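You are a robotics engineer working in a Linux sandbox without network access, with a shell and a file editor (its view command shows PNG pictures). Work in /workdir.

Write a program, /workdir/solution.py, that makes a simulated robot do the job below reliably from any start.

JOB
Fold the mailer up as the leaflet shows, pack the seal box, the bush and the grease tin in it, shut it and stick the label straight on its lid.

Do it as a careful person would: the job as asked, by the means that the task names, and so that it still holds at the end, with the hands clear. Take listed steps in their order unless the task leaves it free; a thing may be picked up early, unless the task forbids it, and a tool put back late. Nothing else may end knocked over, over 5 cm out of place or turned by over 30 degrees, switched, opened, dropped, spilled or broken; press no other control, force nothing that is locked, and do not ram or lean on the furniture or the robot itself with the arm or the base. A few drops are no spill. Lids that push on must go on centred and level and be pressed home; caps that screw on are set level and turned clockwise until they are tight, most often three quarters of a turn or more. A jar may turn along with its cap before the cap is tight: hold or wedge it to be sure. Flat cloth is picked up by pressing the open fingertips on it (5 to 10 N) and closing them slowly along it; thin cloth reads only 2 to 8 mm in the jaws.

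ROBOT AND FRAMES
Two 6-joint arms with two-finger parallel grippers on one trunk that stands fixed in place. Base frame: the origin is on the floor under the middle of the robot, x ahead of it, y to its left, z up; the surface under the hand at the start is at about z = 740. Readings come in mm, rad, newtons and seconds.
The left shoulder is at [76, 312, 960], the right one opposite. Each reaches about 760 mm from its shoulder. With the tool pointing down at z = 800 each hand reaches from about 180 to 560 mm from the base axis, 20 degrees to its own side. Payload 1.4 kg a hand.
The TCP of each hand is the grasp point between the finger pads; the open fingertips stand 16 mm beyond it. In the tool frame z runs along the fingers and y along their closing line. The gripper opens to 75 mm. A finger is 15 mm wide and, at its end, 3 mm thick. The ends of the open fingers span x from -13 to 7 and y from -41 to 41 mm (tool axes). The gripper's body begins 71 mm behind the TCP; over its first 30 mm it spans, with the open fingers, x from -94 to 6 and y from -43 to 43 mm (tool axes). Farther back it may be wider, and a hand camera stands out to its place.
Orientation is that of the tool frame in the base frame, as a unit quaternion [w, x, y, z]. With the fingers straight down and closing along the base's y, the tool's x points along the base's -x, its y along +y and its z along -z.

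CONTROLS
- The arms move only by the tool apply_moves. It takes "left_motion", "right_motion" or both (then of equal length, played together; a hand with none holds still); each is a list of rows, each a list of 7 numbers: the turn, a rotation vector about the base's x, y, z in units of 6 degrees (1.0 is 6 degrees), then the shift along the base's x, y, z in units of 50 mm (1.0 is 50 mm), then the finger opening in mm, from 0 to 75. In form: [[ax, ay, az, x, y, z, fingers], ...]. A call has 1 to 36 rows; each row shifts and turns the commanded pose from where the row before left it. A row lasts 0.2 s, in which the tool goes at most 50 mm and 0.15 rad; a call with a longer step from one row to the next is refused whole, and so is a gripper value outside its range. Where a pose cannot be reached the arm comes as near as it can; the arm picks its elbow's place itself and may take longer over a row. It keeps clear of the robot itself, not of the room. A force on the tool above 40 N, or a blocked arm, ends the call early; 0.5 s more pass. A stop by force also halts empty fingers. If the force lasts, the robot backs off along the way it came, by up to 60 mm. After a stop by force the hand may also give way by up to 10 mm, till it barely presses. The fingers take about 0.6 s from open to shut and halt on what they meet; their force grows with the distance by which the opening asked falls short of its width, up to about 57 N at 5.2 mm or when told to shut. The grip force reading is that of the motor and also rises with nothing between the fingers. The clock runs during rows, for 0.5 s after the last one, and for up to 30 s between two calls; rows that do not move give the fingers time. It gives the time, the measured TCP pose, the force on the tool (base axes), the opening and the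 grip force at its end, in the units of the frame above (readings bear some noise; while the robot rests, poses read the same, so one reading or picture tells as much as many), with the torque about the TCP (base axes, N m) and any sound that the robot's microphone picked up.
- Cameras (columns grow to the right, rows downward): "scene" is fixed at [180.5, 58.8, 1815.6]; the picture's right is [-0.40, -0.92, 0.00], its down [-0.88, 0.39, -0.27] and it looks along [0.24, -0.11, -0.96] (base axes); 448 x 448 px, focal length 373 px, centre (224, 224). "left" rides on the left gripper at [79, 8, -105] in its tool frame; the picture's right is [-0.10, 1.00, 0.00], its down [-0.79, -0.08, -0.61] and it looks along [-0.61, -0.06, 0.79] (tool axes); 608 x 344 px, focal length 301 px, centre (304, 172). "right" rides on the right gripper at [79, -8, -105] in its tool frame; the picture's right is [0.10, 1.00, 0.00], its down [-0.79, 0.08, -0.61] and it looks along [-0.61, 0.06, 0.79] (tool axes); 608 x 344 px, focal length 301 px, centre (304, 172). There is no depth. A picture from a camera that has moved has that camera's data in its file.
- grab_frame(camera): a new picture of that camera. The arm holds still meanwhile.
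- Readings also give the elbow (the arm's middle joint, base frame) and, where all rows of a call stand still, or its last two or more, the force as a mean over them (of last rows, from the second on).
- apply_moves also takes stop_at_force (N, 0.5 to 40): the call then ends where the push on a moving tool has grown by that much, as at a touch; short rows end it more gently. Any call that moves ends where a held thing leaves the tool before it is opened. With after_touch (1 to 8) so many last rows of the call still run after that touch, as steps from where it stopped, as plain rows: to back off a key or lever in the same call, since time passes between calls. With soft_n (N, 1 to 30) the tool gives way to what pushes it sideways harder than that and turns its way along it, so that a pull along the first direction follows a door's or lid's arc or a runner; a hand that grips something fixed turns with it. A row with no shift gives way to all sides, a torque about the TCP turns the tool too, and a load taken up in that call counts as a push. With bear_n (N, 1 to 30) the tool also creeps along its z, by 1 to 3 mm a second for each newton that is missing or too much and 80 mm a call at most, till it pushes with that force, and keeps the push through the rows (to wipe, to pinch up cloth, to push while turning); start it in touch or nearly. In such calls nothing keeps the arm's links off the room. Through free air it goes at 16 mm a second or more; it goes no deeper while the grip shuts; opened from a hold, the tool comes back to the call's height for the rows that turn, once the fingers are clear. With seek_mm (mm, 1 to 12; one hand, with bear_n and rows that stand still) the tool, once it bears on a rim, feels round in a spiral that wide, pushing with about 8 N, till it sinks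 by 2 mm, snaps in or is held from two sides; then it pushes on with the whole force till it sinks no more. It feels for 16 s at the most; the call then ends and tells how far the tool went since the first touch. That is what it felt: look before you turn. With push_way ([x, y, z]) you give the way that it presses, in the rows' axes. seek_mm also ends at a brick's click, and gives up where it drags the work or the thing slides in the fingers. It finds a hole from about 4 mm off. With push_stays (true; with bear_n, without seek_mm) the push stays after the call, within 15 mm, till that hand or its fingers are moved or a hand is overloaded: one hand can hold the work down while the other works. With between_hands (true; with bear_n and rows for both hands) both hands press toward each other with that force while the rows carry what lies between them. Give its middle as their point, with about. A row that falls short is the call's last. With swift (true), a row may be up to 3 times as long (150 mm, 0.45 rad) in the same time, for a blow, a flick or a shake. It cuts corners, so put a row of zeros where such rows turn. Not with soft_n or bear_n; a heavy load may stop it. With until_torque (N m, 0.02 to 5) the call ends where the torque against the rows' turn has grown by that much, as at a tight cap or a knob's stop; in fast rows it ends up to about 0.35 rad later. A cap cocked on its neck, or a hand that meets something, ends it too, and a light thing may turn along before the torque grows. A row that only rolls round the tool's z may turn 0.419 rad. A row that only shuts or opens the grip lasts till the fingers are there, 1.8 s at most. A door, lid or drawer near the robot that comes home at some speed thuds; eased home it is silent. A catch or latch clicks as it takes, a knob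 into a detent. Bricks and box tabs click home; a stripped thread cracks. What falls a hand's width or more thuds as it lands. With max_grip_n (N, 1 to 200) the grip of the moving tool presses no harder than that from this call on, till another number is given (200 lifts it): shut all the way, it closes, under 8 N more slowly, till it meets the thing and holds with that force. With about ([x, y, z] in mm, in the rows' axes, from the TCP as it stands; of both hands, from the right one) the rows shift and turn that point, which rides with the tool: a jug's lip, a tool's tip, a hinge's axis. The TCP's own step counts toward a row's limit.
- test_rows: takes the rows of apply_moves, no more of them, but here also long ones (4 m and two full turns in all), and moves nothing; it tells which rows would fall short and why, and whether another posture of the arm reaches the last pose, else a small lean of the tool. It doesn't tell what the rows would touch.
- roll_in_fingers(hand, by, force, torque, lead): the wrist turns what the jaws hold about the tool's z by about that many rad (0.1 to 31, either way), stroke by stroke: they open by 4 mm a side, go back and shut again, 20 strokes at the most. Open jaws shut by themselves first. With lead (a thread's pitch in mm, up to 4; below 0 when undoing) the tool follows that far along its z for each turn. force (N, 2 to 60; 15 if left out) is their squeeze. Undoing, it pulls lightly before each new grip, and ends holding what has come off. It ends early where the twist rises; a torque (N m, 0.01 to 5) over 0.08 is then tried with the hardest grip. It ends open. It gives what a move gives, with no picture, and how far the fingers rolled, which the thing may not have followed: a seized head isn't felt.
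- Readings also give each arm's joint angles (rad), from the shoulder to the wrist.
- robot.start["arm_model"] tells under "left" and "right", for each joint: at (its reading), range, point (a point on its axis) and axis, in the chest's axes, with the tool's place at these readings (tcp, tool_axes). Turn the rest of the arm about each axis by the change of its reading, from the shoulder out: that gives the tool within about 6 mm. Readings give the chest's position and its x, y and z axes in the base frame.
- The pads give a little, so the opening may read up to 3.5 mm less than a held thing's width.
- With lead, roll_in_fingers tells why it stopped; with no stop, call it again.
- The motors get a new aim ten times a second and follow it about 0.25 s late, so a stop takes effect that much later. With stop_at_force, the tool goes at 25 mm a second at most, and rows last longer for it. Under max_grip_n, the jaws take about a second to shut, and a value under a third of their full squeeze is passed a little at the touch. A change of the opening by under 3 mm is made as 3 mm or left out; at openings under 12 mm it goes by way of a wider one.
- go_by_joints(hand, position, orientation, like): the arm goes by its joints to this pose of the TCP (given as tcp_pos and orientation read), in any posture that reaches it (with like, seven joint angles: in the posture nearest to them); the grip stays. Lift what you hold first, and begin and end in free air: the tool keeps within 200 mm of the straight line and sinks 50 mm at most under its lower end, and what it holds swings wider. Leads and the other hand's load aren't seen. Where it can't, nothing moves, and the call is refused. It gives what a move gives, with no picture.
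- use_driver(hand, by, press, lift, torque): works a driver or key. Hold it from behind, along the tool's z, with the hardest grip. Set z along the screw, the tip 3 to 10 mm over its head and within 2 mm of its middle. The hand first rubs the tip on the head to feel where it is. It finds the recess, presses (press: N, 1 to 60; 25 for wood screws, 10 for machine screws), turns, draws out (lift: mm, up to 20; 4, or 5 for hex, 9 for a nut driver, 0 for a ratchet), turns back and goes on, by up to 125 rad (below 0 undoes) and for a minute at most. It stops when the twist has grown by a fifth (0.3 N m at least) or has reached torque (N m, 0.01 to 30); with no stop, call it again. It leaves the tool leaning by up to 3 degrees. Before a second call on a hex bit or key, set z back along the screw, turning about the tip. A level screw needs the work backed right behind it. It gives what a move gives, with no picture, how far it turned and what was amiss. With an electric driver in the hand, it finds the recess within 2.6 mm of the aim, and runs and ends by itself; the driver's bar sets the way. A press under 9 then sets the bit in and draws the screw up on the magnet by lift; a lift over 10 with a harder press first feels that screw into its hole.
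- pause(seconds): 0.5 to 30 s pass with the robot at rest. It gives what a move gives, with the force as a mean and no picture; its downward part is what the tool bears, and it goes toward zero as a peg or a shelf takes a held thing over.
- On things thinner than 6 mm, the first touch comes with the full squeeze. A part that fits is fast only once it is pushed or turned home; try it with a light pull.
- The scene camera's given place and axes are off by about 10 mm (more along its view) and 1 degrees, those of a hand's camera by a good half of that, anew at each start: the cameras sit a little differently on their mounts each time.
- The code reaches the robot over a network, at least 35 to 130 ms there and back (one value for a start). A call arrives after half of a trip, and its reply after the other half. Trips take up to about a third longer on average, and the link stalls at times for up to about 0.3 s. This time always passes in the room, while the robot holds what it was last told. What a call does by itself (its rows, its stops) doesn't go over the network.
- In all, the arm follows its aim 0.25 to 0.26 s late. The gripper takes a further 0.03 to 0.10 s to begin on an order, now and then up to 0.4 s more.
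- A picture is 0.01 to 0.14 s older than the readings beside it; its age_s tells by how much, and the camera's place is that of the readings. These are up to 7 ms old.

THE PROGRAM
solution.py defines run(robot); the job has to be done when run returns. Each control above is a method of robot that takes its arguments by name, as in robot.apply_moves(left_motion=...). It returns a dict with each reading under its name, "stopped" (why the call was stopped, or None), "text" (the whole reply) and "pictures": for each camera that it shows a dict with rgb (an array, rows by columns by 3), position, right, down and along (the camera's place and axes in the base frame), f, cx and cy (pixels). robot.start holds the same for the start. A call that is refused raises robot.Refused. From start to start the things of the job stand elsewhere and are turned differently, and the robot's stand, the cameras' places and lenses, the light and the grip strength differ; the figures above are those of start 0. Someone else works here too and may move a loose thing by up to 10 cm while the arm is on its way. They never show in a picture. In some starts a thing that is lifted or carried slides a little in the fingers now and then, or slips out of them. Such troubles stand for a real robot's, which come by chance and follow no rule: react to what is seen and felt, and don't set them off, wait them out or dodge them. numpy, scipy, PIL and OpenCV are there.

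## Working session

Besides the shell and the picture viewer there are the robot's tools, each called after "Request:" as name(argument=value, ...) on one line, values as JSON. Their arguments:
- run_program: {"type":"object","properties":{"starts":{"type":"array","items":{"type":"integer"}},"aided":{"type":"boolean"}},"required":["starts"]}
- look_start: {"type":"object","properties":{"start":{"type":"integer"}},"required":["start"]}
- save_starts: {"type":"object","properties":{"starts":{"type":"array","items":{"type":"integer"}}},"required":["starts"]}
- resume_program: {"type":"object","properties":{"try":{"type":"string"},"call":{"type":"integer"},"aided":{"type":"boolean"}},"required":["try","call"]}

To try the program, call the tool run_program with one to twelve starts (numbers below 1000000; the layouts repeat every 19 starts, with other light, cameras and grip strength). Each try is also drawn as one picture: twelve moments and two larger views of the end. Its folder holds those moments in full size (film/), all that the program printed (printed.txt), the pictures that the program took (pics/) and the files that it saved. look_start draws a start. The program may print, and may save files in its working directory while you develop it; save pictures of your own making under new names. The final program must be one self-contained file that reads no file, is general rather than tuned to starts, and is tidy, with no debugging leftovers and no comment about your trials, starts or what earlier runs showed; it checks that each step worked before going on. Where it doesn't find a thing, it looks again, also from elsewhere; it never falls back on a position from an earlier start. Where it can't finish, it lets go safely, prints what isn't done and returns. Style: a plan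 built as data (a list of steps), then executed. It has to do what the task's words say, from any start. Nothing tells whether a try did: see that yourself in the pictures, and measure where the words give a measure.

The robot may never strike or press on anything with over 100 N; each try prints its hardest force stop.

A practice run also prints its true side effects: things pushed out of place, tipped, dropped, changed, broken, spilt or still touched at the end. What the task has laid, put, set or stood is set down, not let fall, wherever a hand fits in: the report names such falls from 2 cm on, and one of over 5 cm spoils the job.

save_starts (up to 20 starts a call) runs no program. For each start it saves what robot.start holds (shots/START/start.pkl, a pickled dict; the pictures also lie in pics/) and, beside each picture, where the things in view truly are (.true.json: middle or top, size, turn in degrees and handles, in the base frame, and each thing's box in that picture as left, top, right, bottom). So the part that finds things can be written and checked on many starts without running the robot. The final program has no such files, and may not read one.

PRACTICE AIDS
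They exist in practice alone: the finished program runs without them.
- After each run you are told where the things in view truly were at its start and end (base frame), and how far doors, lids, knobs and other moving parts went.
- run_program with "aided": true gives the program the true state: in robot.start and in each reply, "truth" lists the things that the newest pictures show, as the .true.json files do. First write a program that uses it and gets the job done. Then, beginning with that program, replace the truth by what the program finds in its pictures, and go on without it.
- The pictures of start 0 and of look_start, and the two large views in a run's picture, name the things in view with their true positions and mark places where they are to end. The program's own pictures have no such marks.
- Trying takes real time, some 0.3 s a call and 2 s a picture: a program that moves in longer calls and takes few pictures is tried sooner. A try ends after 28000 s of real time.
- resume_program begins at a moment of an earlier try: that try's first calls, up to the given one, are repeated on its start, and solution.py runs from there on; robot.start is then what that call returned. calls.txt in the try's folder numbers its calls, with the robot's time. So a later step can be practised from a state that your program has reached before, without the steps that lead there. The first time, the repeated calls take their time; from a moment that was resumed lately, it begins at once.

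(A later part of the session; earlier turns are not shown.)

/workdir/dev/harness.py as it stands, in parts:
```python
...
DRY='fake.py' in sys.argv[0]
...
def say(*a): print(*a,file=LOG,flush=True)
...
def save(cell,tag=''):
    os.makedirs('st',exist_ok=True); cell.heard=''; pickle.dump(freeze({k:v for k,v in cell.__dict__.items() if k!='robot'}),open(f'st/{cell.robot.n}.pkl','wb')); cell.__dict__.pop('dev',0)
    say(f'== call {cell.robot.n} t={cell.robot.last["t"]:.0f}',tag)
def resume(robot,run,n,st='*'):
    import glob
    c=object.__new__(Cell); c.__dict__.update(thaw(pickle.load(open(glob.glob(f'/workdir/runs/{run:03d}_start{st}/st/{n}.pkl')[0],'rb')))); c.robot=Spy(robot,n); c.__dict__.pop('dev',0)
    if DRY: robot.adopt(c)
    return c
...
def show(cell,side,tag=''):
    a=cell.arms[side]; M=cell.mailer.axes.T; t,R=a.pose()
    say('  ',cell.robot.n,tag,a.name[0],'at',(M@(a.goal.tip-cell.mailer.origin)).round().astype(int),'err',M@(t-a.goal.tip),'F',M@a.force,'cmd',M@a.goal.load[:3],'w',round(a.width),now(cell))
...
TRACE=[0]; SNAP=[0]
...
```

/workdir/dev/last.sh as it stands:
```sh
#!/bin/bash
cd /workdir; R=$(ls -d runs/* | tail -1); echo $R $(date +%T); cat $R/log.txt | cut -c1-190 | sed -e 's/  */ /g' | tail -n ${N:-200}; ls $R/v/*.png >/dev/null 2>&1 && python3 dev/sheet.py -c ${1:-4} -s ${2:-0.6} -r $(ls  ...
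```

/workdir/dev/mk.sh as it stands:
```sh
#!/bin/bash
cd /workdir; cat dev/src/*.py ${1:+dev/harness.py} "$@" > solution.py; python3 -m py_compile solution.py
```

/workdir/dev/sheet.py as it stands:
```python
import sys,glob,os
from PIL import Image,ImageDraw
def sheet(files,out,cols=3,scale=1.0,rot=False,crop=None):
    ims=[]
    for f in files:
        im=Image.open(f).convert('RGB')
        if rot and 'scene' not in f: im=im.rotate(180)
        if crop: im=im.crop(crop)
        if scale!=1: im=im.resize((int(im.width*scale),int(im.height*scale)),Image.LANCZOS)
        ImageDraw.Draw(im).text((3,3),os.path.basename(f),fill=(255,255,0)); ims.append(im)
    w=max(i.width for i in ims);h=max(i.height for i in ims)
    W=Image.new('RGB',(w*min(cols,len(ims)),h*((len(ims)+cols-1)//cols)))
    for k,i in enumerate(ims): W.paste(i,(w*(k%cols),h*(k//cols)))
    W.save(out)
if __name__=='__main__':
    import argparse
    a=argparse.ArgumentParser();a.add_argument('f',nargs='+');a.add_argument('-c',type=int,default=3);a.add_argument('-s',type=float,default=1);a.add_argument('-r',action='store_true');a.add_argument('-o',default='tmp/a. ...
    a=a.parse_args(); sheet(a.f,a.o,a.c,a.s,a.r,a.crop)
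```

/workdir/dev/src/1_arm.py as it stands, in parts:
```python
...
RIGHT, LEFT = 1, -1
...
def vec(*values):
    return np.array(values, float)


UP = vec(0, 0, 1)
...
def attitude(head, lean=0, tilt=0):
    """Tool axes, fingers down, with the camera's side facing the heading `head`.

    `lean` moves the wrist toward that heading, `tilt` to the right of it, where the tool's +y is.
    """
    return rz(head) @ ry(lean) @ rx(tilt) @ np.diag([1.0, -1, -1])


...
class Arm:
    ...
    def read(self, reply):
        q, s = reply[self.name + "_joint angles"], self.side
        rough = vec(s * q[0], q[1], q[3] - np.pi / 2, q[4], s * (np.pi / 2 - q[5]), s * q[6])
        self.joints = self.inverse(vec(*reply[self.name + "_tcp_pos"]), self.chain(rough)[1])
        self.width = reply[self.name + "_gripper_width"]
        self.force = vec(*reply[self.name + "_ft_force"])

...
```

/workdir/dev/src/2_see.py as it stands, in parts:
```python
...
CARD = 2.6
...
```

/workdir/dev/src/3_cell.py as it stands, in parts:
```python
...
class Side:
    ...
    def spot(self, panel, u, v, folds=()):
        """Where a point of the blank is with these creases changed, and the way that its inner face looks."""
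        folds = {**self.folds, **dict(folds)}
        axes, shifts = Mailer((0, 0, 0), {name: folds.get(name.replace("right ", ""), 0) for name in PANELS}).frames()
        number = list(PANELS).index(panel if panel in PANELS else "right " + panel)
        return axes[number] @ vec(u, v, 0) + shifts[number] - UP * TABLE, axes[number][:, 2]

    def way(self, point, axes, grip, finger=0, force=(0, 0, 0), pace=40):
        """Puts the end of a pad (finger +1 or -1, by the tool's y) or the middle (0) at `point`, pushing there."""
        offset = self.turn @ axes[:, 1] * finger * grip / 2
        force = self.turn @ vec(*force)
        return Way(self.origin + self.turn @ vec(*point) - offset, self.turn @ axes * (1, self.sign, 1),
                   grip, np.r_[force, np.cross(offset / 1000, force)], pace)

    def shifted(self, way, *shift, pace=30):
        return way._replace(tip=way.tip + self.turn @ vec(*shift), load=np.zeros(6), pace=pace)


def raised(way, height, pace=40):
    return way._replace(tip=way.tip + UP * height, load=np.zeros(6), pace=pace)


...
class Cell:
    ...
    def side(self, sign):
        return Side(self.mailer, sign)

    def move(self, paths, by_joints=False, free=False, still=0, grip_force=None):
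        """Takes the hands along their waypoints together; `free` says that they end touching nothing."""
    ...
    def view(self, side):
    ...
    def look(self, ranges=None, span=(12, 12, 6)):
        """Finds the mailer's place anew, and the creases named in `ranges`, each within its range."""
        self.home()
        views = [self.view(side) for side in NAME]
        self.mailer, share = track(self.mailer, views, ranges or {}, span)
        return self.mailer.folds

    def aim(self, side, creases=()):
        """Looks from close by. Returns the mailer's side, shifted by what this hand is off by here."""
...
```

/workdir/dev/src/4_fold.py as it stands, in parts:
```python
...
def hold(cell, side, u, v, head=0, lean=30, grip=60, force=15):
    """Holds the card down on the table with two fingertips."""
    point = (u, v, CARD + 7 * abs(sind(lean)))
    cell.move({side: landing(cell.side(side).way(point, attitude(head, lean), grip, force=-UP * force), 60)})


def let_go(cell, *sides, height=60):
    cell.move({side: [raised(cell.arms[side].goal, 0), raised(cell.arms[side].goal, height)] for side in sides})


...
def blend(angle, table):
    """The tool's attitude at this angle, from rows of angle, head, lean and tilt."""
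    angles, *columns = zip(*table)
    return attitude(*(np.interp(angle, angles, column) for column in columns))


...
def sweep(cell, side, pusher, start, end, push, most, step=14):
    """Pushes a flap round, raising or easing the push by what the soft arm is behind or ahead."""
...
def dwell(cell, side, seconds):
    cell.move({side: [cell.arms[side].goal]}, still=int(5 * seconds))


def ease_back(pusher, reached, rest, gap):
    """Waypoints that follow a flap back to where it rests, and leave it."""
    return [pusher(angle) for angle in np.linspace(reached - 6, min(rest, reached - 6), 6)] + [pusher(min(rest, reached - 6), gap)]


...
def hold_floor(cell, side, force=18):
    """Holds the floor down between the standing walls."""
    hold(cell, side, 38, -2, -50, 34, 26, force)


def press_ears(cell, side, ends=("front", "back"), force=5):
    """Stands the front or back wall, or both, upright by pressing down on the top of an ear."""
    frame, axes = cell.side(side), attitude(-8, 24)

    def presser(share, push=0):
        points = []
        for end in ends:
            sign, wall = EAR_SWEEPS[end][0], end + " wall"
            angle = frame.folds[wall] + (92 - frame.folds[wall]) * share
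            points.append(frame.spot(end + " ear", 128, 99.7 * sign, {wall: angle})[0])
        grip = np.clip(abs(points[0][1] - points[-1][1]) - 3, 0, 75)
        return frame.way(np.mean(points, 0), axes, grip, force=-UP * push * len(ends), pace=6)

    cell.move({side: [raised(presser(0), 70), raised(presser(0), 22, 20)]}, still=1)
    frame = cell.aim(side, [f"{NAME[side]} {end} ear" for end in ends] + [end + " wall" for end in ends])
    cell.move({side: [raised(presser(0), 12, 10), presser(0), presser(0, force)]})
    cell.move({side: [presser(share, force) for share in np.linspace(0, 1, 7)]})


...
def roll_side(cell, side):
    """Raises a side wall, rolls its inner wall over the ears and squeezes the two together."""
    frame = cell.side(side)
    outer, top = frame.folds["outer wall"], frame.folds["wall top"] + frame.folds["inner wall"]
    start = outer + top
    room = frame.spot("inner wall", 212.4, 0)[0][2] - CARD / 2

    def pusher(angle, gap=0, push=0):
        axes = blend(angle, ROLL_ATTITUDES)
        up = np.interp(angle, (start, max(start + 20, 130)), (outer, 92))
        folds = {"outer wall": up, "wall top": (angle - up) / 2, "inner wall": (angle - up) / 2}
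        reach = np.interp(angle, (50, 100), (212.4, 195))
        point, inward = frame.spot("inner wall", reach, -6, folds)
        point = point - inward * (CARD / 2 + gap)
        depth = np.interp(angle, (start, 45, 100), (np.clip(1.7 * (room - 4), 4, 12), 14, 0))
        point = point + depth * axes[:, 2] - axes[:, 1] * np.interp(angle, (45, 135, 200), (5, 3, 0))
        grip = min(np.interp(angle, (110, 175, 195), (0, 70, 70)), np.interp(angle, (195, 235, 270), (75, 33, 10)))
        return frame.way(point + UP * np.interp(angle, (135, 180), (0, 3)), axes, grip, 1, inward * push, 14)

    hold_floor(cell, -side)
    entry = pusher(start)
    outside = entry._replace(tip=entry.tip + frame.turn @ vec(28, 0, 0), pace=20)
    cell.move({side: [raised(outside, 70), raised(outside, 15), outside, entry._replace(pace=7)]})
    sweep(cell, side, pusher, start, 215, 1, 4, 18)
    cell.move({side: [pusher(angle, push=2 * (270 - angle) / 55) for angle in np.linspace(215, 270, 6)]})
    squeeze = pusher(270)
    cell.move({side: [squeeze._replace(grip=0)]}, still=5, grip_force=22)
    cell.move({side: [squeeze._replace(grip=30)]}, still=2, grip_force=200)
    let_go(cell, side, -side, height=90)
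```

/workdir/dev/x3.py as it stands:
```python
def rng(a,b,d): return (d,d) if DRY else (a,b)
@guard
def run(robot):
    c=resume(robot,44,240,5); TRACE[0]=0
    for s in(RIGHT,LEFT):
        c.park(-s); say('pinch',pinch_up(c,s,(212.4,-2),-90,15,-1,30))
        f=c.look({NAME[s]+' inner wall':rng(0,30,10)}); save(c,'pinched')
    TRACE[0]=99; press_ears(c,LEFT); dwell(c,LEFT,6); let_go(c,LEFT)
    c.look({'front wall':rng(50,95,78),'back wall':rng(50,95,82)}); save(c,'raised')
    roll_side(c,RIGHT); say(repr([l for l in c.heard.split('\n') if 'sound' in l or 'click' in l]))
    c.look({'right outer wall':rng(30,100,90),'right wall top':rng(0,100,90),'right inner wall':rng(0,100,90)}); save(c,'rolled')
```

```bash
cd /workdir; python3 - <<'E'
p='dev/src/4_fold.py'; s=open(p).read()
s=s.replace("hold(cell, side, 38, -2, -50, 34, 26, force)","hold(cell, side, 38, 3, -62, 31, 26, force)")
s=s.replace("return frame.way(point + UP * np.interp(angle, (135, 180), (0, 3)), axes, grip, 1, inward * push, 14)",
"""point[2] = max(point[2] + np.interp(angle, (135, 180), (0, 3)), 3)
        return frame.way(point, axes, grip, 1, inward * push, 14)""")
s=s.replace("""    outside = entry._replace(tip=entry.tip + frame.turn @ vec(28, 0, 0), pace=20)
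    cell.move({side: [raised(outside, 70), raised(outside, 15), outside, entry._replace(pace=7)]})
""","""    outside, skim = frame.shifted(entry, 28, 0, 0, pace=8), np.r_[-1.5 * UP, 0, 0, 0]
    cell.move({side: [raised(outside, 70), raised(outside, 15), outside._replace(load=skim),
                      entry._replace(load=skim, pace=7)]})
""")
open(p,'w').write(s)
E
dev/mk.sh dev/x3.py; python3 dev/fake.py 5 2>&1| tail -12 | cut -c1-200
```

```text
   hold:826/hold_floor:1011 {'l body l': (6, '16/16')}
   roll_side:1059/run:1177 {'r finger riw': (-1, '19/19')}
   sweep:913/roll_side:1061 {'r finger riw': (-2, '1/4')}
   sweep:913/roll_side:1061 {'hands lf-r': (13, '2/2')}
   sweep:913/roll_side:1061 {'hands lf-r': (14, '1/2'), 'hands lbody': (14, '2/2')}
   roll_side:1062/run:1177 {'hands lbody': (14, '1/6'), 'hands lf-r': (13, '2/6'), 'hands rmotor': (7, '3/6'), 'hands lmotor': (6, '4/6')}
   roll_side:1064/run:1177 {'r finger rfe': (-3, '1/1'), 'hands lmotor': (8, '1/1')}
   roll_side:1065/run:1177 {'hands lmotor': (8, '1/1')}
   let_go:830/roll_side:1066 {'l body l': (6, '6/9'), 'hands lmotor': (8, '1/9')}
[]
== call 280 t=95 rolled
dry ok
```

Request:
resume_program(try="044_start5", call=240, aided=true)

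```text
start 5: the program ran to its end; ended at 573 s after 61 calls; force stops 0; side effects: none; picture: runs/045_start5/film.png
truly, at the start (base frame, mm): mailer middle [440.0, -51.0, 741.0], turned -91.0 degrees; seal box middle [476.0, 268.0, 748.0], turned -32.0 degrees; mailer inside top [444.0, -51.0, 743.0], turned -91.0 degrees; bush middle [608.0, 206.0, 749.0], turned 171.0 degrees; grease tin middle [608.0, 294.0, 749.0], turned -75.0 degrees; label middle [626.0, -426.0, 815.0], turned -94.0 degrees; mailer front wall middle [357.0, -50.0, 741.0], turned to 0.0 degrees (shut 90.0, open 0.0); mailer right front ear middle [357.0, -161.0, 741.0], turned to -0.0 degrees (shut 90.0, open 0.0); mailer left front ear middle [359.0, 61.0, 741.0], turned to -0.0 degrees (shut 90.0, open 0.0); mailer right outer wall middle [439.0, -171.0, 741.0], turned to -0.0 degrees (shut 90.0, open 0.0); mailer right wall top middle [438.0, -204.0, 741.0], turned to 0.0 degrees (shut 90.0, open 0.0); mailer left outer wall middle [441.0, 70.0, 741.0], turned to -0.0 degrees (shut 90.0, open 0.0); mailer right inner wall middle [438.0, -236.0, 741.0], turned to 0.0 degrees (shut 90.0, open 0.0); mailer left wall top middle [442.0, 103.0, 741.0], turned to 0.0 degrees (shut 90.0, open 0.0); mailer back wall middle [524.0, -51.0, 741.0], turned to -0.0 degrees (shut 90.0, open 0.0); mailer right back ear middle [521.0, -163.0, 741.0], turned to 0.0 degrees (shut 90.0, open 0.0)
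truly, at the end (base frame, mm): mailer middle [426.0, -20.0, 741.0], turned -97.0 degrees; seal box middle [476.0, 268.0, 748.0], turned -32.0 degrees; mailer inside top [430.0, -20.0, 743.0], turned -97.0 degrees; bush middle [608.0, 206.0, 749.0], turned 171.0 degrees; grease tin middle [608.0, 294.0, 749.0], turned -75.0 degrees; label middle [626.0, -426.0, 815.0], turned -94.0 degrees; mailer right inner wall middle [414.0, -123.0, 808.0], turned to 66.9 degrees (shut 90.0, open 0.0); mailer right wall top middle [411.0, -148.0, 790.0], turned to 33.3 degrees (shut 90.0, open 0.0); mailer left lid wing middle [508.0, 72.0, 852.0], turned to 10.6 degrees (shut 90.0, open 0.0); mailer right lid wing middle [488.0, -129.0, 852.0], turned to 0.0 degrees (shut 90.0, open 0.0); mailer right front ear middle [378.0, -103.0, 775.0], turned to 88.4 degrees (shut 90.0, open 0.0); mailer left front ear middle [398.0, 76.0, 775.0], turned to 78.6 degrees (shut 90.0, open 0.0); mailer right outer wall middle [414.0, -129.0, 764.0], turned to 50.3 degrees (shut 90.0, open 0.0); mailer tuck flap middle [514.0, -30.0, 928.0], turned to -0.3 degrees (shut 90.0, open 0.0); mailer right back ear middle [452.0, -111.0, 773.0], turned to 89.9 degrees (shut 90.0, open 0.0); mailer left back ear middle [472.0, 59.0, 773.0], turned to 98.3 degrees (shut 90.0, open 0.0)
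truly, parts that move: mailer front wall turns from 90 (shut) to 0 (open) degrees: 0 at the start, 0 to 85.4 on the way, 75.1 at the end; mailer right front ear turns from 90 (shut) to 0 (open) degrees: -0 at the start, -0 to 165.3 on the way, 88.4 at the end; mailer left front ear turns from 90 (shut) to 0 (open) degrees: -0 at the start, -0 to 170 on the way, 78.6 at the end; mailer right outer wall turns from 90 (shut) to 0 (open) degrees: -0 at the start, -0.1 to 93.7 on the way, 50.3 at the end; mailer right wall top turns from 90 (shut) to 0 (open) degrees: 0 at the start, -0.2 to 68.4 on the way, 33.3 at the end; mailer left outer wall turns from 90 (shut) to 0 (open) degrees: -0 at the start, -0.1 to 0.3 on the way, 0.3 at the end; mailer right inner wall turns from 90 (shut) to 0 (open) degrees: 0 at the start, 0 to 123.7 on the way, 66.9 at the end; mailer left wall top turns from 90 (shut) to 0 (open) degrees: 0 at the start, 0 to 9.3 on the way, 0.9 at the end
```

```bash
cd /workdir; dev/last.sh 3 0.7 6 | sed -e "s/, 'llw': 1[01]//; s/'llw': 1[01], //; s/'//g"
```

```text
runs/045_start5 00:02:50
 aim r [ 2.6 1.3 -1.4] 0.1
pinch True
 255 pose [413.1 -22.9 -94.7] -truth [-7.9 0.1 0.3] {fw: (64, -99), bw: (61, -99), rfe: (95, 94), rbe: (93, 93), riw: (5, 6), lfe: (97, 98), lbe: (98, 98), llw: (11, 11)}
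== call 255 t=486 pinched
 aim l [-2.7 -0.5 -1.8] -0.2
pinch False
 269 pose [413. -19.8 -94.5] -truth [-8. 0.2 0.5] {fw: (65, -99), bw: (61, -99), rfe: (95, 94), rbe: (93, -99), riw: (5, 6), lfe: (98, 98), lbe: (98, 98), llw: (11, 11)
== call 269 t=517 pinched
 aim l [-0.2 -0.1 -1.7] -0.3
 272 l at [-81 2 59] err [ 2.6 8.5 -1.2] F [-0.2 -0.3 12.1] cmd [ 0. 0. -10.] w 75 {lbe: 100, lfe: 104, bw: 60, fw: 75, rbe: 93}
 !! 273 [the left forearm leant on something, up to 8 N]
 273 l at [-81 0 44] err [ -2. -4.1 -11.9] F [ 1.1 -0.6 3.4] cmd [ 0. 0. -10.] w 21 {lfe: 77, lbe: 100, fw: 75, bw: 91, rfe: 94}
 !! 274 [the left forearm leant on something, up to 8 N]
 274 l at [-81 0 44] err [ -1.9 -4.6 -12. ] F [ 0.9 -1. 3.8] cmd [ 0. 0. -10.] w 21 {lfe: 77, lbe: 100, fw: 75, bw: 91, rfe: 94}
 !! 275 [the left forearm leant on something, up to 7 N]
 279 pose [419.7 -18.9 -96.3] -truth [-6.3 1.1 0.7] {fw: (71, -99), bw: (82, -99), rfe: (93, 94), rbe: (93, 93), riw: (8, 6), lfe: (96, 78), lbe: (98, 98), llw: (10, 11),
== call 279 t=536 raised
 280 l at [-38 3 6] err [-3.6 -6.3 -7.1] F [-0.7 -1.5 25. ] cmd [ 0. 0. -18.] w 26 {lbe: 98, lfe: 79, fw: 75, bw: 80, rfe: 94, rbe: 93}
 281 r at [210 -5 3] err [ 4.7 1.8 -2.6] F [ 3.9 -1.1 3. ] cmd [ 0. 0. -1.5] w 0 {riw: 6, lbe: 98, lfe: 79, fw: 75, bw: 80}
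 282 r at [200 -4 31] err [ 3.8 2. -0.3] F [1.6 0.2 0.8] cmd [-0.5 0. 0.9] w 0 {riw: 17, lbe: 98, lfe: 79, rwt: 9, fw: 75, bw: 80, row: 6}
 283 r at [184 -3 56] err [1.9 2.2 1.3] F [ 1.9 0.5 -0.6] cmd [-1. 0. 1.] w 0 {riw: 20, lbe: 98, lfe: 79, rwt: 12, fw: 75, bw: 80, row: 20, rfe: 94}
 284 r at [163 -3 79] err [-0.2 2.1 1.5] F [1.2 1.8 0.3] cmd [-1.4 0. 0.8] w 0 {riw: 18, lbe: 98, rwt: 10, lfe: 79, fw: 75, bw: 80, row: 39, rfe: 94}
 285 r at [138 -4 93] err [0. 2.6 2.1] F [ 1.4 0.4 -0.1] cmd [-1.5 -0. 0.3] w 0 {riw: 16, lbe: 98, rwt: 9, lfe: 79, fw: 75, bw: 80, row: 55, rfe: 94}
 286 r at [114 -5 99] err [-0.8 2.5 0.8] F [-0.1 -1.2 -0.2] cmd [-1.5 0. -0.2] w 0 {riw: 14, rwt: 7, lbe: 98, lfe: 79, fw: 75, bw: 80, row: 71, rfe: 94}
 287 r at [90 -5 98] err [-0.6 -0.6 -0.5] F [ 0.8 -0. 0.6] cmd [-1.4 -0. -0.7] w 6 {riw: 13, rwt: 6, lbe: 98, lfe: 79, fw: 75, bw: 80, row: 88, rfe: 94}
 288 r at [75 -3 89] err [-0.4 -1.6 0.1] F [ 2. -2.3 2. ] cmd [-1.1 0. -1. ] w 25 {riw: 22, rwt: 19, lbe: 98, lfe: 79, row: 93, fw: 75, rfe: 102, bw: 80, rbe: 109}
 289 r at [75 -2 80] err [-2.9 -1.5 1.5] F [-0.8 1. 1.9] cmd [-0.8 -0. -1.4] w 44 {riw: 23, rwt: 34, lbe: 98, lfe: 79, row: 94, rfe: 103, fw: 74, bw: 80, rbe: 114}
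 290 r at [79 -3 71] err [-4.3 -1.3 0.8] F [ 0.4 -1.3 0.9] cmd [-0.4 -0. -1.6] w 62 {rwt: 49, riw: 23, row: 93, lbe: 98, rfe: 101, lfe: 79, rbe: 106, fw: 74, bw: 80}
 291 r at [81 -4 62] err [-2.5 -1.4 -1.8] F [ 0.1 -1.8 2. ] cmd [ 0.1 0. -1.8] w 70 {rwt: 68, riw: 24, row: 89, rfe: 97, lbe: 98, rbe: 99, lfe: 79, fw: 74, bw: 80}
 292 r at [80 -5 50] err [-1.1 -1. -0.6] F [ 0.1 -1.3 3.1] cmd [ 0.6 0. -1.5] w 66 {rwt: 63, riw: 48, row: 90, rfe: 96, rbe: 99, lbe: 98, lfe: 79, fw: 74, bw: 80}
 293 r at [78 -5 44] err [ 1.1 -1.1 -0. ] F [ 0.3 -0.9 3. ] cmd [ 1. -0. -1.4] w 54 {rwt: 56, riw: 68, row: 88, rfe: 90, rbe: 96, lbe: 98, lfe: 79, fw: 74, bw: 80}
[]
 301 pose [421.1 -21.1 -96.1] -truth [-4.9 -1.1 0.9] {fw: (70, -99), bw: (83, -99), l: (-3, -99), rfe: (91, 88), rbe: (91, 90), row: (49, 50), rwt: (91, 33), riw: (11, 67)
== call 301 t=571 rolled
```

View /workdir/tmp/a.png

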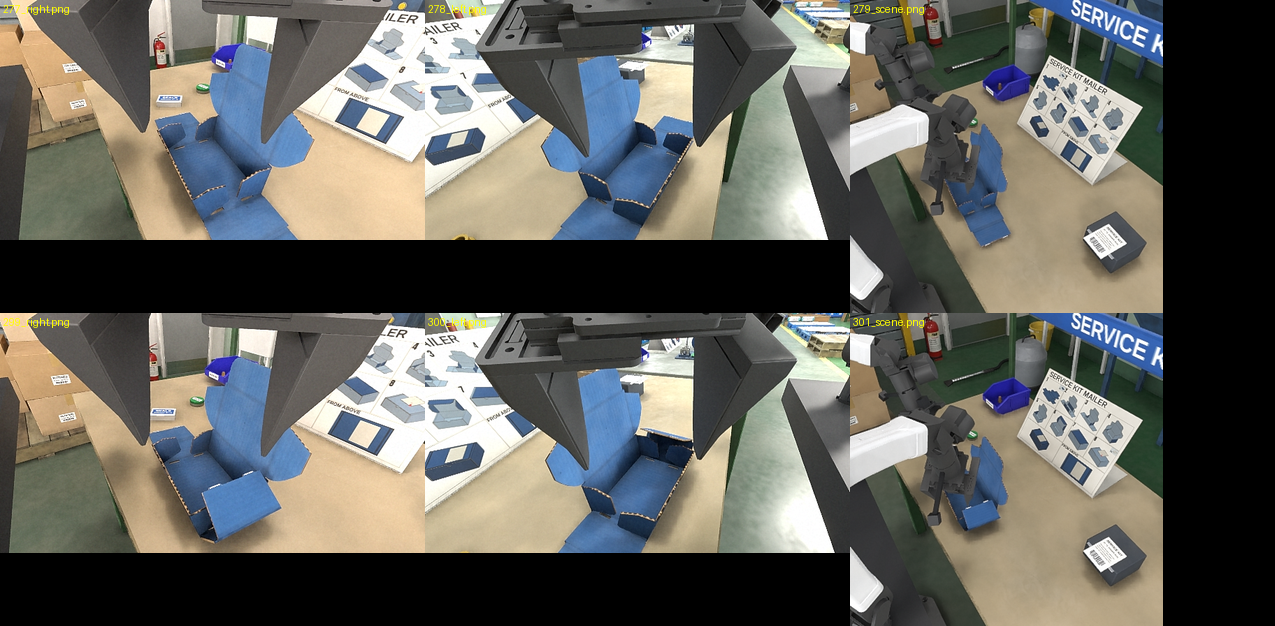

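```bash
cd /workdir; python3 - <<'E'
p='dev/src/4_fold.py'; s=open(p).read()
a=s.index('def press_ears')
s=s[:a]+'''def press_ears(cell, side, force=9):
    """Stands the front and back walls upright: the fingers' sloping edges press on two ears and draw them in."""
    frame, axes = cell.side(side), attitude(180, -46)

    def presser(share, push=0):
        tops = [frame.spot(f"{end} ear", 126, 100.8 * sign, {f"{end} wall": 91 * share + frame.folds[f"{end} wall"] * (1 - share)})[0]
                for end, sign in (("front", -1), ("back", 1))]
        return np.mean(tops, 0) + vec(-13, 0, 5), tops[1][1] - tops[0][1] - 4, -UP * push

    def way(share, push=0):
        point, grip, force = presser(share, push)
        return frame.way(point, axes, np.clip(grip - max(0, presser(0)[1] - 75), 13, 75), force=force, pace=6)

    cell.move({side: [raised(way(0), 70), raised(way(0), 25, 20)]}, True, True, still=1)
    frame = cell.aim(side)
    cell.move({side: [raised(way(0), 12, 10), way(0), way(0, force)] + [way(share, force) for share in np.linspace(0, 1, 9)]})


ROLL_ATTITUDES = [(20, -90, 10, -55), (90, -90, 20, -42), (135, -90, 28, -25), (180, -90, 28, -8), (240, -90, 28, 0)]


def side_pusher(frame):
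    """The angle of a side wall's far end, and the poses in which a finger leads it up and over the ears."""
    outer = frame.folds["outer wall"]
    start = outer + frame.folds["wall top"] + frame.folds["inner wall"]
    bite = np.clip(1.7 * (frame.spot("inner wall", 212.4, 0)[0][2] - 5), 4, 14)

    def pusher(angle, gap=0, push=0):
        axes = blend(angle, ROLL_ATTITUDES)
        up = np.interp(angle, (start, max(start + 93 - outer, 125)), (outer, 92))
        folds = {"outer wall": up, "wall top": (angle - up) / 2, "inner wall": (angle - up) / 2}
        point, inward = frame.spot("inner wall", np.interp(angle, (50, 100), (212.4, 195)), -6, folds)
        point = (point - inward * (CARD / 2 + gap) + axes[:, 2] * np.interp(angle, (15, 45, 100), (bite, 14, 0))
                 - axes[:, 1] * np.interp(angle, (45, 135, 200), (5, 3, 0)))
        point[2] = max(point[2] + np.interp(angle, (135, 180), (0, 3)), 3)
        return frame.way(point, axes, np.interp(angle, (110, 175, 200, 235, 270), (0, 70, 70, 33, 10)), 1, inward * push, 14)

    return start, pusher


def crease_side(cell, side, peak=175):
    """Scoops up a side wall and bends its inner wall over the ears."""
    frame = cell.side(side)
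    start, pusher = side_pusher(frame)
    hold_floor(cell, -side)
    entry = pusher(start)
    outside, skim = frame.shifted(entry, 28, 0, 0, pace=8), np.r_[-1.5 * UP, 0, 0, 0]
    cell.move({side: [raised(outside, 70), raised(outside, 15), outside._replace(load=skim),
                      entry._replace(load=skim, pace=7)]})
    reached = sweep(cell, side, pusher, start, peak, 1, 4, 20)
    dwell(cell, side, 2)
    ways = ease_back(pusher, reached, 90, 15)
    cell.move({side: ways + [raised(ways[-1], 50)]})
    let_go(cell, -side, height=90)


def latch_side(cell, side):
    """Rolls a creased inner wall down into the box and squeezes it against the outer wall."""
    start, pusher = side_pusher(cell.side(side))
    press_ears(cell, -side)
    entry = pusher(start, 14)
    cell.move({side: [raised(entry, 30), entry]})
    sweep(cell, side, pusher, start, 215, 1, 4, 20)
    cell.move({side: [pusher(angle, push=2 * (270 - angle) / 55) for angle in np.linspace(215, 270, 6)]})
    squeeze = pusher(270)
    cell.move({side: [squeeze._replace(grip=0)]}, still=5, grip_force=22)
    show(cell, side); cell.view(side); show(cell, side)
    cell.move({side: [squeeze._replace(grip=30)]}, still=2, grip_force=200)
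    let_go(cell, side, -side, height=90)
'''
open(p,'w').write(s)
E
cat > dev/x3.py <<'E'
def rng(a,b,d): return (d,d) if DRY else (a,b)
@guard
def run(robot):
    c=resume(robot,45,301,5); TRACE[0]=0
    c.mailer.folds.update({'front wall':75,'back wall':80,'left front ear':79,'right wall top':33,'right inner wall':67,'lid':0}); c.look(); TRACE[0]=99; SNAP[0]=0
    latch_side(c,RIGHT); say(repr([l for l in c.heard.split('\n') if 'sound' in l or 'click' in l]))
    c.look({'front wall':rng(50,95,85),'back wall':rng(50,95,85),'right outer wall':rng(30,100,90),'right wall top':rng(0,100,90),'right inner wall':rng(0,100,90)}); save(c,'rolled')
E
dev/mk.sh dev/x3.py; python3 dev/fake.py 5 2>&1| tail -40 | cut -c1-200
```

```text
-- 5
   press_ears:1029/latch_side:1073 {'l finger lfe': (-2, '15/16')}
   sweep:913/latch_side:1076 {'r finger riw': (-1, '3/3')}
   sweep:913/latch_side:1076 {'r finger riw': (-3, '1/2')}
   latch_side:1077/run:1189 {'r finger riw': (-7, '6/6'), 'r body riw': (4, '6/6')}
   latch_side:1079/run:1189 {'r finger riw': (-7, '1/1'), 'r body riw': (4, '1/1')}
   310  r at [86 -6 25] err [-0.1  0.3 -0.8] F [ 0.6 -0.8  0.2] cmd [0. 0. 0.] w 0 {}
   311  r at [86 -6 25] err [-0.1  0.3 -0.8] F [ 0.6 -0.8  0.2] cmd [0. 0. 0.] w 0 {}
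   latch_side:1081/run:1189 {'r finger riw': (-6, '1/1'), 'r body riw': (4, '1/1')}
   let_go:830/latch_side:1082 {'r finger riw': (-6, '1/6'), 'r body riw': (4, '1/6'), 'l finger lfe': (-1, '3/6')}
[]
== call 314 t=28 rolled
dry ok
```

Request:
resume_program(try="045_start5", call=301, aided=true)

```text
start 5: the program ran to its end; ended at 620 s after 24 calls; force stops 0; side effects: none; picture: runs/046_start5/film.png
truly, at the start (base frame, mm): mailer middle [440.0, -51.0, 741.0], turned -91.0 degrees; seal box middle [476.0, 268.0, 748.0], turned -32.0 degrees; mailer inside top [444.0, -51.0, 743.0], turned -91.0 degrees; bush middle [608.0, 206.0, 749.0], turned 171.0 degrees; grease tin middle [608.0, 294.0, 749.0], turned -75.0 degrees; label middle [626.0, -426.0, 815.0], turned -94.0 degrees; mailer front wall middle [357.0, -50.0, 741.0], turned to 0.0 degrees (shut 90.0, open 0.0); mailer right front ear middle [357.0, -161.0, 741.0], turned to -0.0 degrees (shut 90.0, open 0.0); mailer left front ear middle [359.0, 61.0, 741.0], turned to -0.0 degrees (shut 90.0, open 0.0); mailer right outer wall middle [439.0, -171.0, 741.0], turned to -0.0 degrees (shut 90.0, open 0.0); mailer right wall top middle [438.0, -204.0, 741.0], turned to 0.0 degrees (shut 90.0, open 0.0); mailer left outer wall middle [441.0, 70.0, 741.0], turned to -0.0 degrees (shut 90.0, open 0.0); mailer right inner wall middle [438.0, -236.0, 741.0], turned to 0.0 degrees (shut 90.0, open 0.0); mailer left wall top middle [442.0, 103.0, 741.0], turned to 0.0 degrees (shut 90.0, open 0.0); mailer back wall middle [524.0, -51.0, 741.0], turned to -0.0 degrees (shut 90.0, open 0.0); mailer right back ear middle [521.0, -163.0, 741.0], turned to 0.0 degrees (shut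 90.0, open 0.0)
truly, at the end (base frame, mm): mailer middle [426.0, -8.0, 741.0], turned -98.0 degrees; seal box middle [476.0, 268.0, 748.0], turned -32.0 degrees; mailer inside top [430.0, -8.0, 743.0], turned -98.0 degrees; grease tin middle [608.0, 294.0, 749.0], turned -75.0 degrees; label middle [626.0, -426.0, 815.0], turned -94.0 degrees; mailer right inner wall middle [411.0, -117.0, 814.0], turned to 66.7 degrees (shut 90.0, open 0.0); mailer left lid wing middle [509.0, 82.0, 852.0], turned to 10.6 degrees (shut 90.0, open 0.0); mailer right wall top middle [408.0, -136.0, 790.0], turned to 17.3 degrees (shut 90.0, open 0.0); mailer right lid wing middle [485.0, -118.0, 852.0], turned to 0.0 degrees (shut 90.0, open 0.0); mailer left front ear middle [400.0, 83.0, 775.0], turned to 92.1 degrees (shut 90.0, open 0.0); mailer right front ear middle [376.0, -86.0, 775.0], turned to 96.0 degrees (shut 90.0, open 0.0); mailer tuck flap middle [514.0, -20.0, 928.0], turned to -0.3 degrees (shut 90.0, open 0.0); mailer right outer wall middle [411.0, -116.0, 764.0], turned to 50.2 degrees (shut 90.0, open 0.0); mailer left back ear middle [473.0, 71.0, 773.0], turned to 98.4 degrees (shut 90.0, open 0.0); mailer lid middle [499.0, -18.0, 851.0], turned to -0.8 degrees (shut 90.0, open 0.0); mailer front wall middle [365.0, 1.0, 770.0], turned to 75.1 degrees (shut 90.0, open 0.0)
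truly, parts that move: mailer front wall turns from 90 (shut) to 0 (open) degrees: 0 at the start, 0 to 92.2 on the way, 75.1 at the end; mailer right front ear turns from 90 (shut) to 0 (open) degrees: -0 at the start, -0 to 128.5 on the way, 96 at the end; mailer left front ear turns from 90 (shut) to 0 (open) degrees: -0 at the start, -0 to 104.4 on the way, 92.1 at the end; mailer right outer wall turns from 90 (shut) to 0 (open) degrees: -0 at the start, -0.1 to 93.7 on the way, 50.2 at the end; mailer right wall top turns from 90 (shut) to 0 (open) degrees: 0 at the start, -0.2 to 68.4 on the way, 17.3 at the end; mailer left outer wall turns from 90 (shut) to 0 (open) degrees: -0 at the start, -0.1 to 0.9 on the way, 0.9 at the end; mailer right inner wall turns from 90 (shut) to 0 (open) degrees: 0 at the start, 0 to 123.7 on the way, 66.7 at the end; mailer left wall top turns from 90 (shut) to 0 (open) degrees: 0 at the start, 0 to 9.3 on the way, 0.9 at the end
```

```bash
cd /workdir; sed -i "s/sed -e 's\/  \*\/ \/g'/sed -e 's\/  *\/ \/g' -e \"s\/'\/\/g; s\/, llw: 1[01]\/\/; s\/llw: 1[01], \/\/\"/; s/cut -c1-190/cut -c1-260/" dev/last.sh; dev/last.sh 3 0.7 6
```

```text
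runs/046_start5 00:18:50
 305 pose [420.3 -21.8 -96.4] -truth [-5.7 -1.8 0.6] {fw: (71, -99), bw: (83, -99), l: (-3, -99), tf: (-3, 0), rfe: (88, 88), rbe: (89, 90), row: (48, 50), rwt: (31, 33), riw: (73, 67), lfe: (76, 79), lbe: (99, 98), llw: (9, 11), lo
 aim l [-0.8 2.2 -2.6] 0.1
 308 l at [-77 2 50] err [ 1.5 -3.1 -1.3] F [-0.9 -0.1 11.4] cmd [ 0. 0. -9.] w 26 {lbe: 100, lfe: 80, bw: 89, fw: 88, rfe: 88}
 310 r at [106 -3 65] err [ 3.2 -2.1 -4.3] F [ 1.5 -0.8 0.7] cmd [-0.1 -0. -1. ] w 67 {rwt: 39, riw: 78, lbe: 100, lfe: 80, row: 61, rfe: 88, bw: 89}
 311 r at [79 -5 48] err [1.9 2.4 7.5] F [ 3.1 -1.9 4.1] cmd [ 0.2 -0. -0.4] w 62 {riw: 82, rwt: 35, row: 74, lbe: 100, lfe: 80, rfe: 125, fw: 91}
 312 r at [78 -5 46] err [0.8 3. 8.6] F [ 0.6 -2.5 6.2] cmd [ 0.7 -0. -1.2] w 58 {riw: 83, rwt: 35, row: 74, lbe: 100, lfe: 80, rfe: 127, fw: 92}
 313 r at [78 -5 46] err [1.1 2.8 7.9] F [ 0.9 -1.6 7.8] cmd [ 1.4 -0. -2.3] w 58 {riw: 83, rwt: 35, row: 75, lbe: 100, lfe: 80, rfe: 128, fw: 92}
 314 r at [78 -5 46] err [1.8 3.1 7.5] F [ 0.3 -3.4 10.5] cmd [ 2.1 -0. -3.3] w 58 {riw: 83, rwt: 35, row: 75, lbe: 100, lfe: 80, rfe: 128, fw: 92}
 315 r at [78 -5 46] err [1.8 3.1 7.5] F [-0.4 -1.8 9.6] cmd [ 2.1 -0. -3.4] w 58 {riw: 83, rwt: 35, row: 75, lbe: 100, lfe: 80, rfe: 128, fw: 92}
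 316 r at [78 -5 46] err [1.8 3.1 7.4] F [-0.4 -1.7 8.2] cmd [ 2.1 -0. -3.4] w 58 {riw: 83, rwt: 35, row: 75, lbe: 100, lfe: 80, rfe: 128, fw: 92}
 318 r at [86 -6 25] err [-15.5 15.9 29.9] F [ 2.2 -3.9 13.7] cmd [0. 0. 0.] w 36 {riw: 111, rwt: 5, row: 82, lbe: 110, lfe: 90, rfe: 125, bw: 90}
 319 r at [86 -6 25] err [-15.5 15.9 29.9] F [ 2.2 -3.9 13.7] cmd [0. 0. 0.] w 36 {riw: 111, rwt: 5, row: 82, lbe: 110, lfe: 90, rfe: 125, rbe: 90}
[]
 325 pose [420.1 -10.4 -98.2] -truth [-5.9 -2.4 -0.2] {fw: (87, 75), bw: (82, -99), tf: (-4, 0), rfe: (89, 96), rbe: (89, -99), rlw: (-4, 0), row: (48, 50), rwt: (81, 17), riw: (63, 67), lfe: (73, 92), lbe: (100, 98), llw: (11, 11), 
== call 325 t=618 rolled
```

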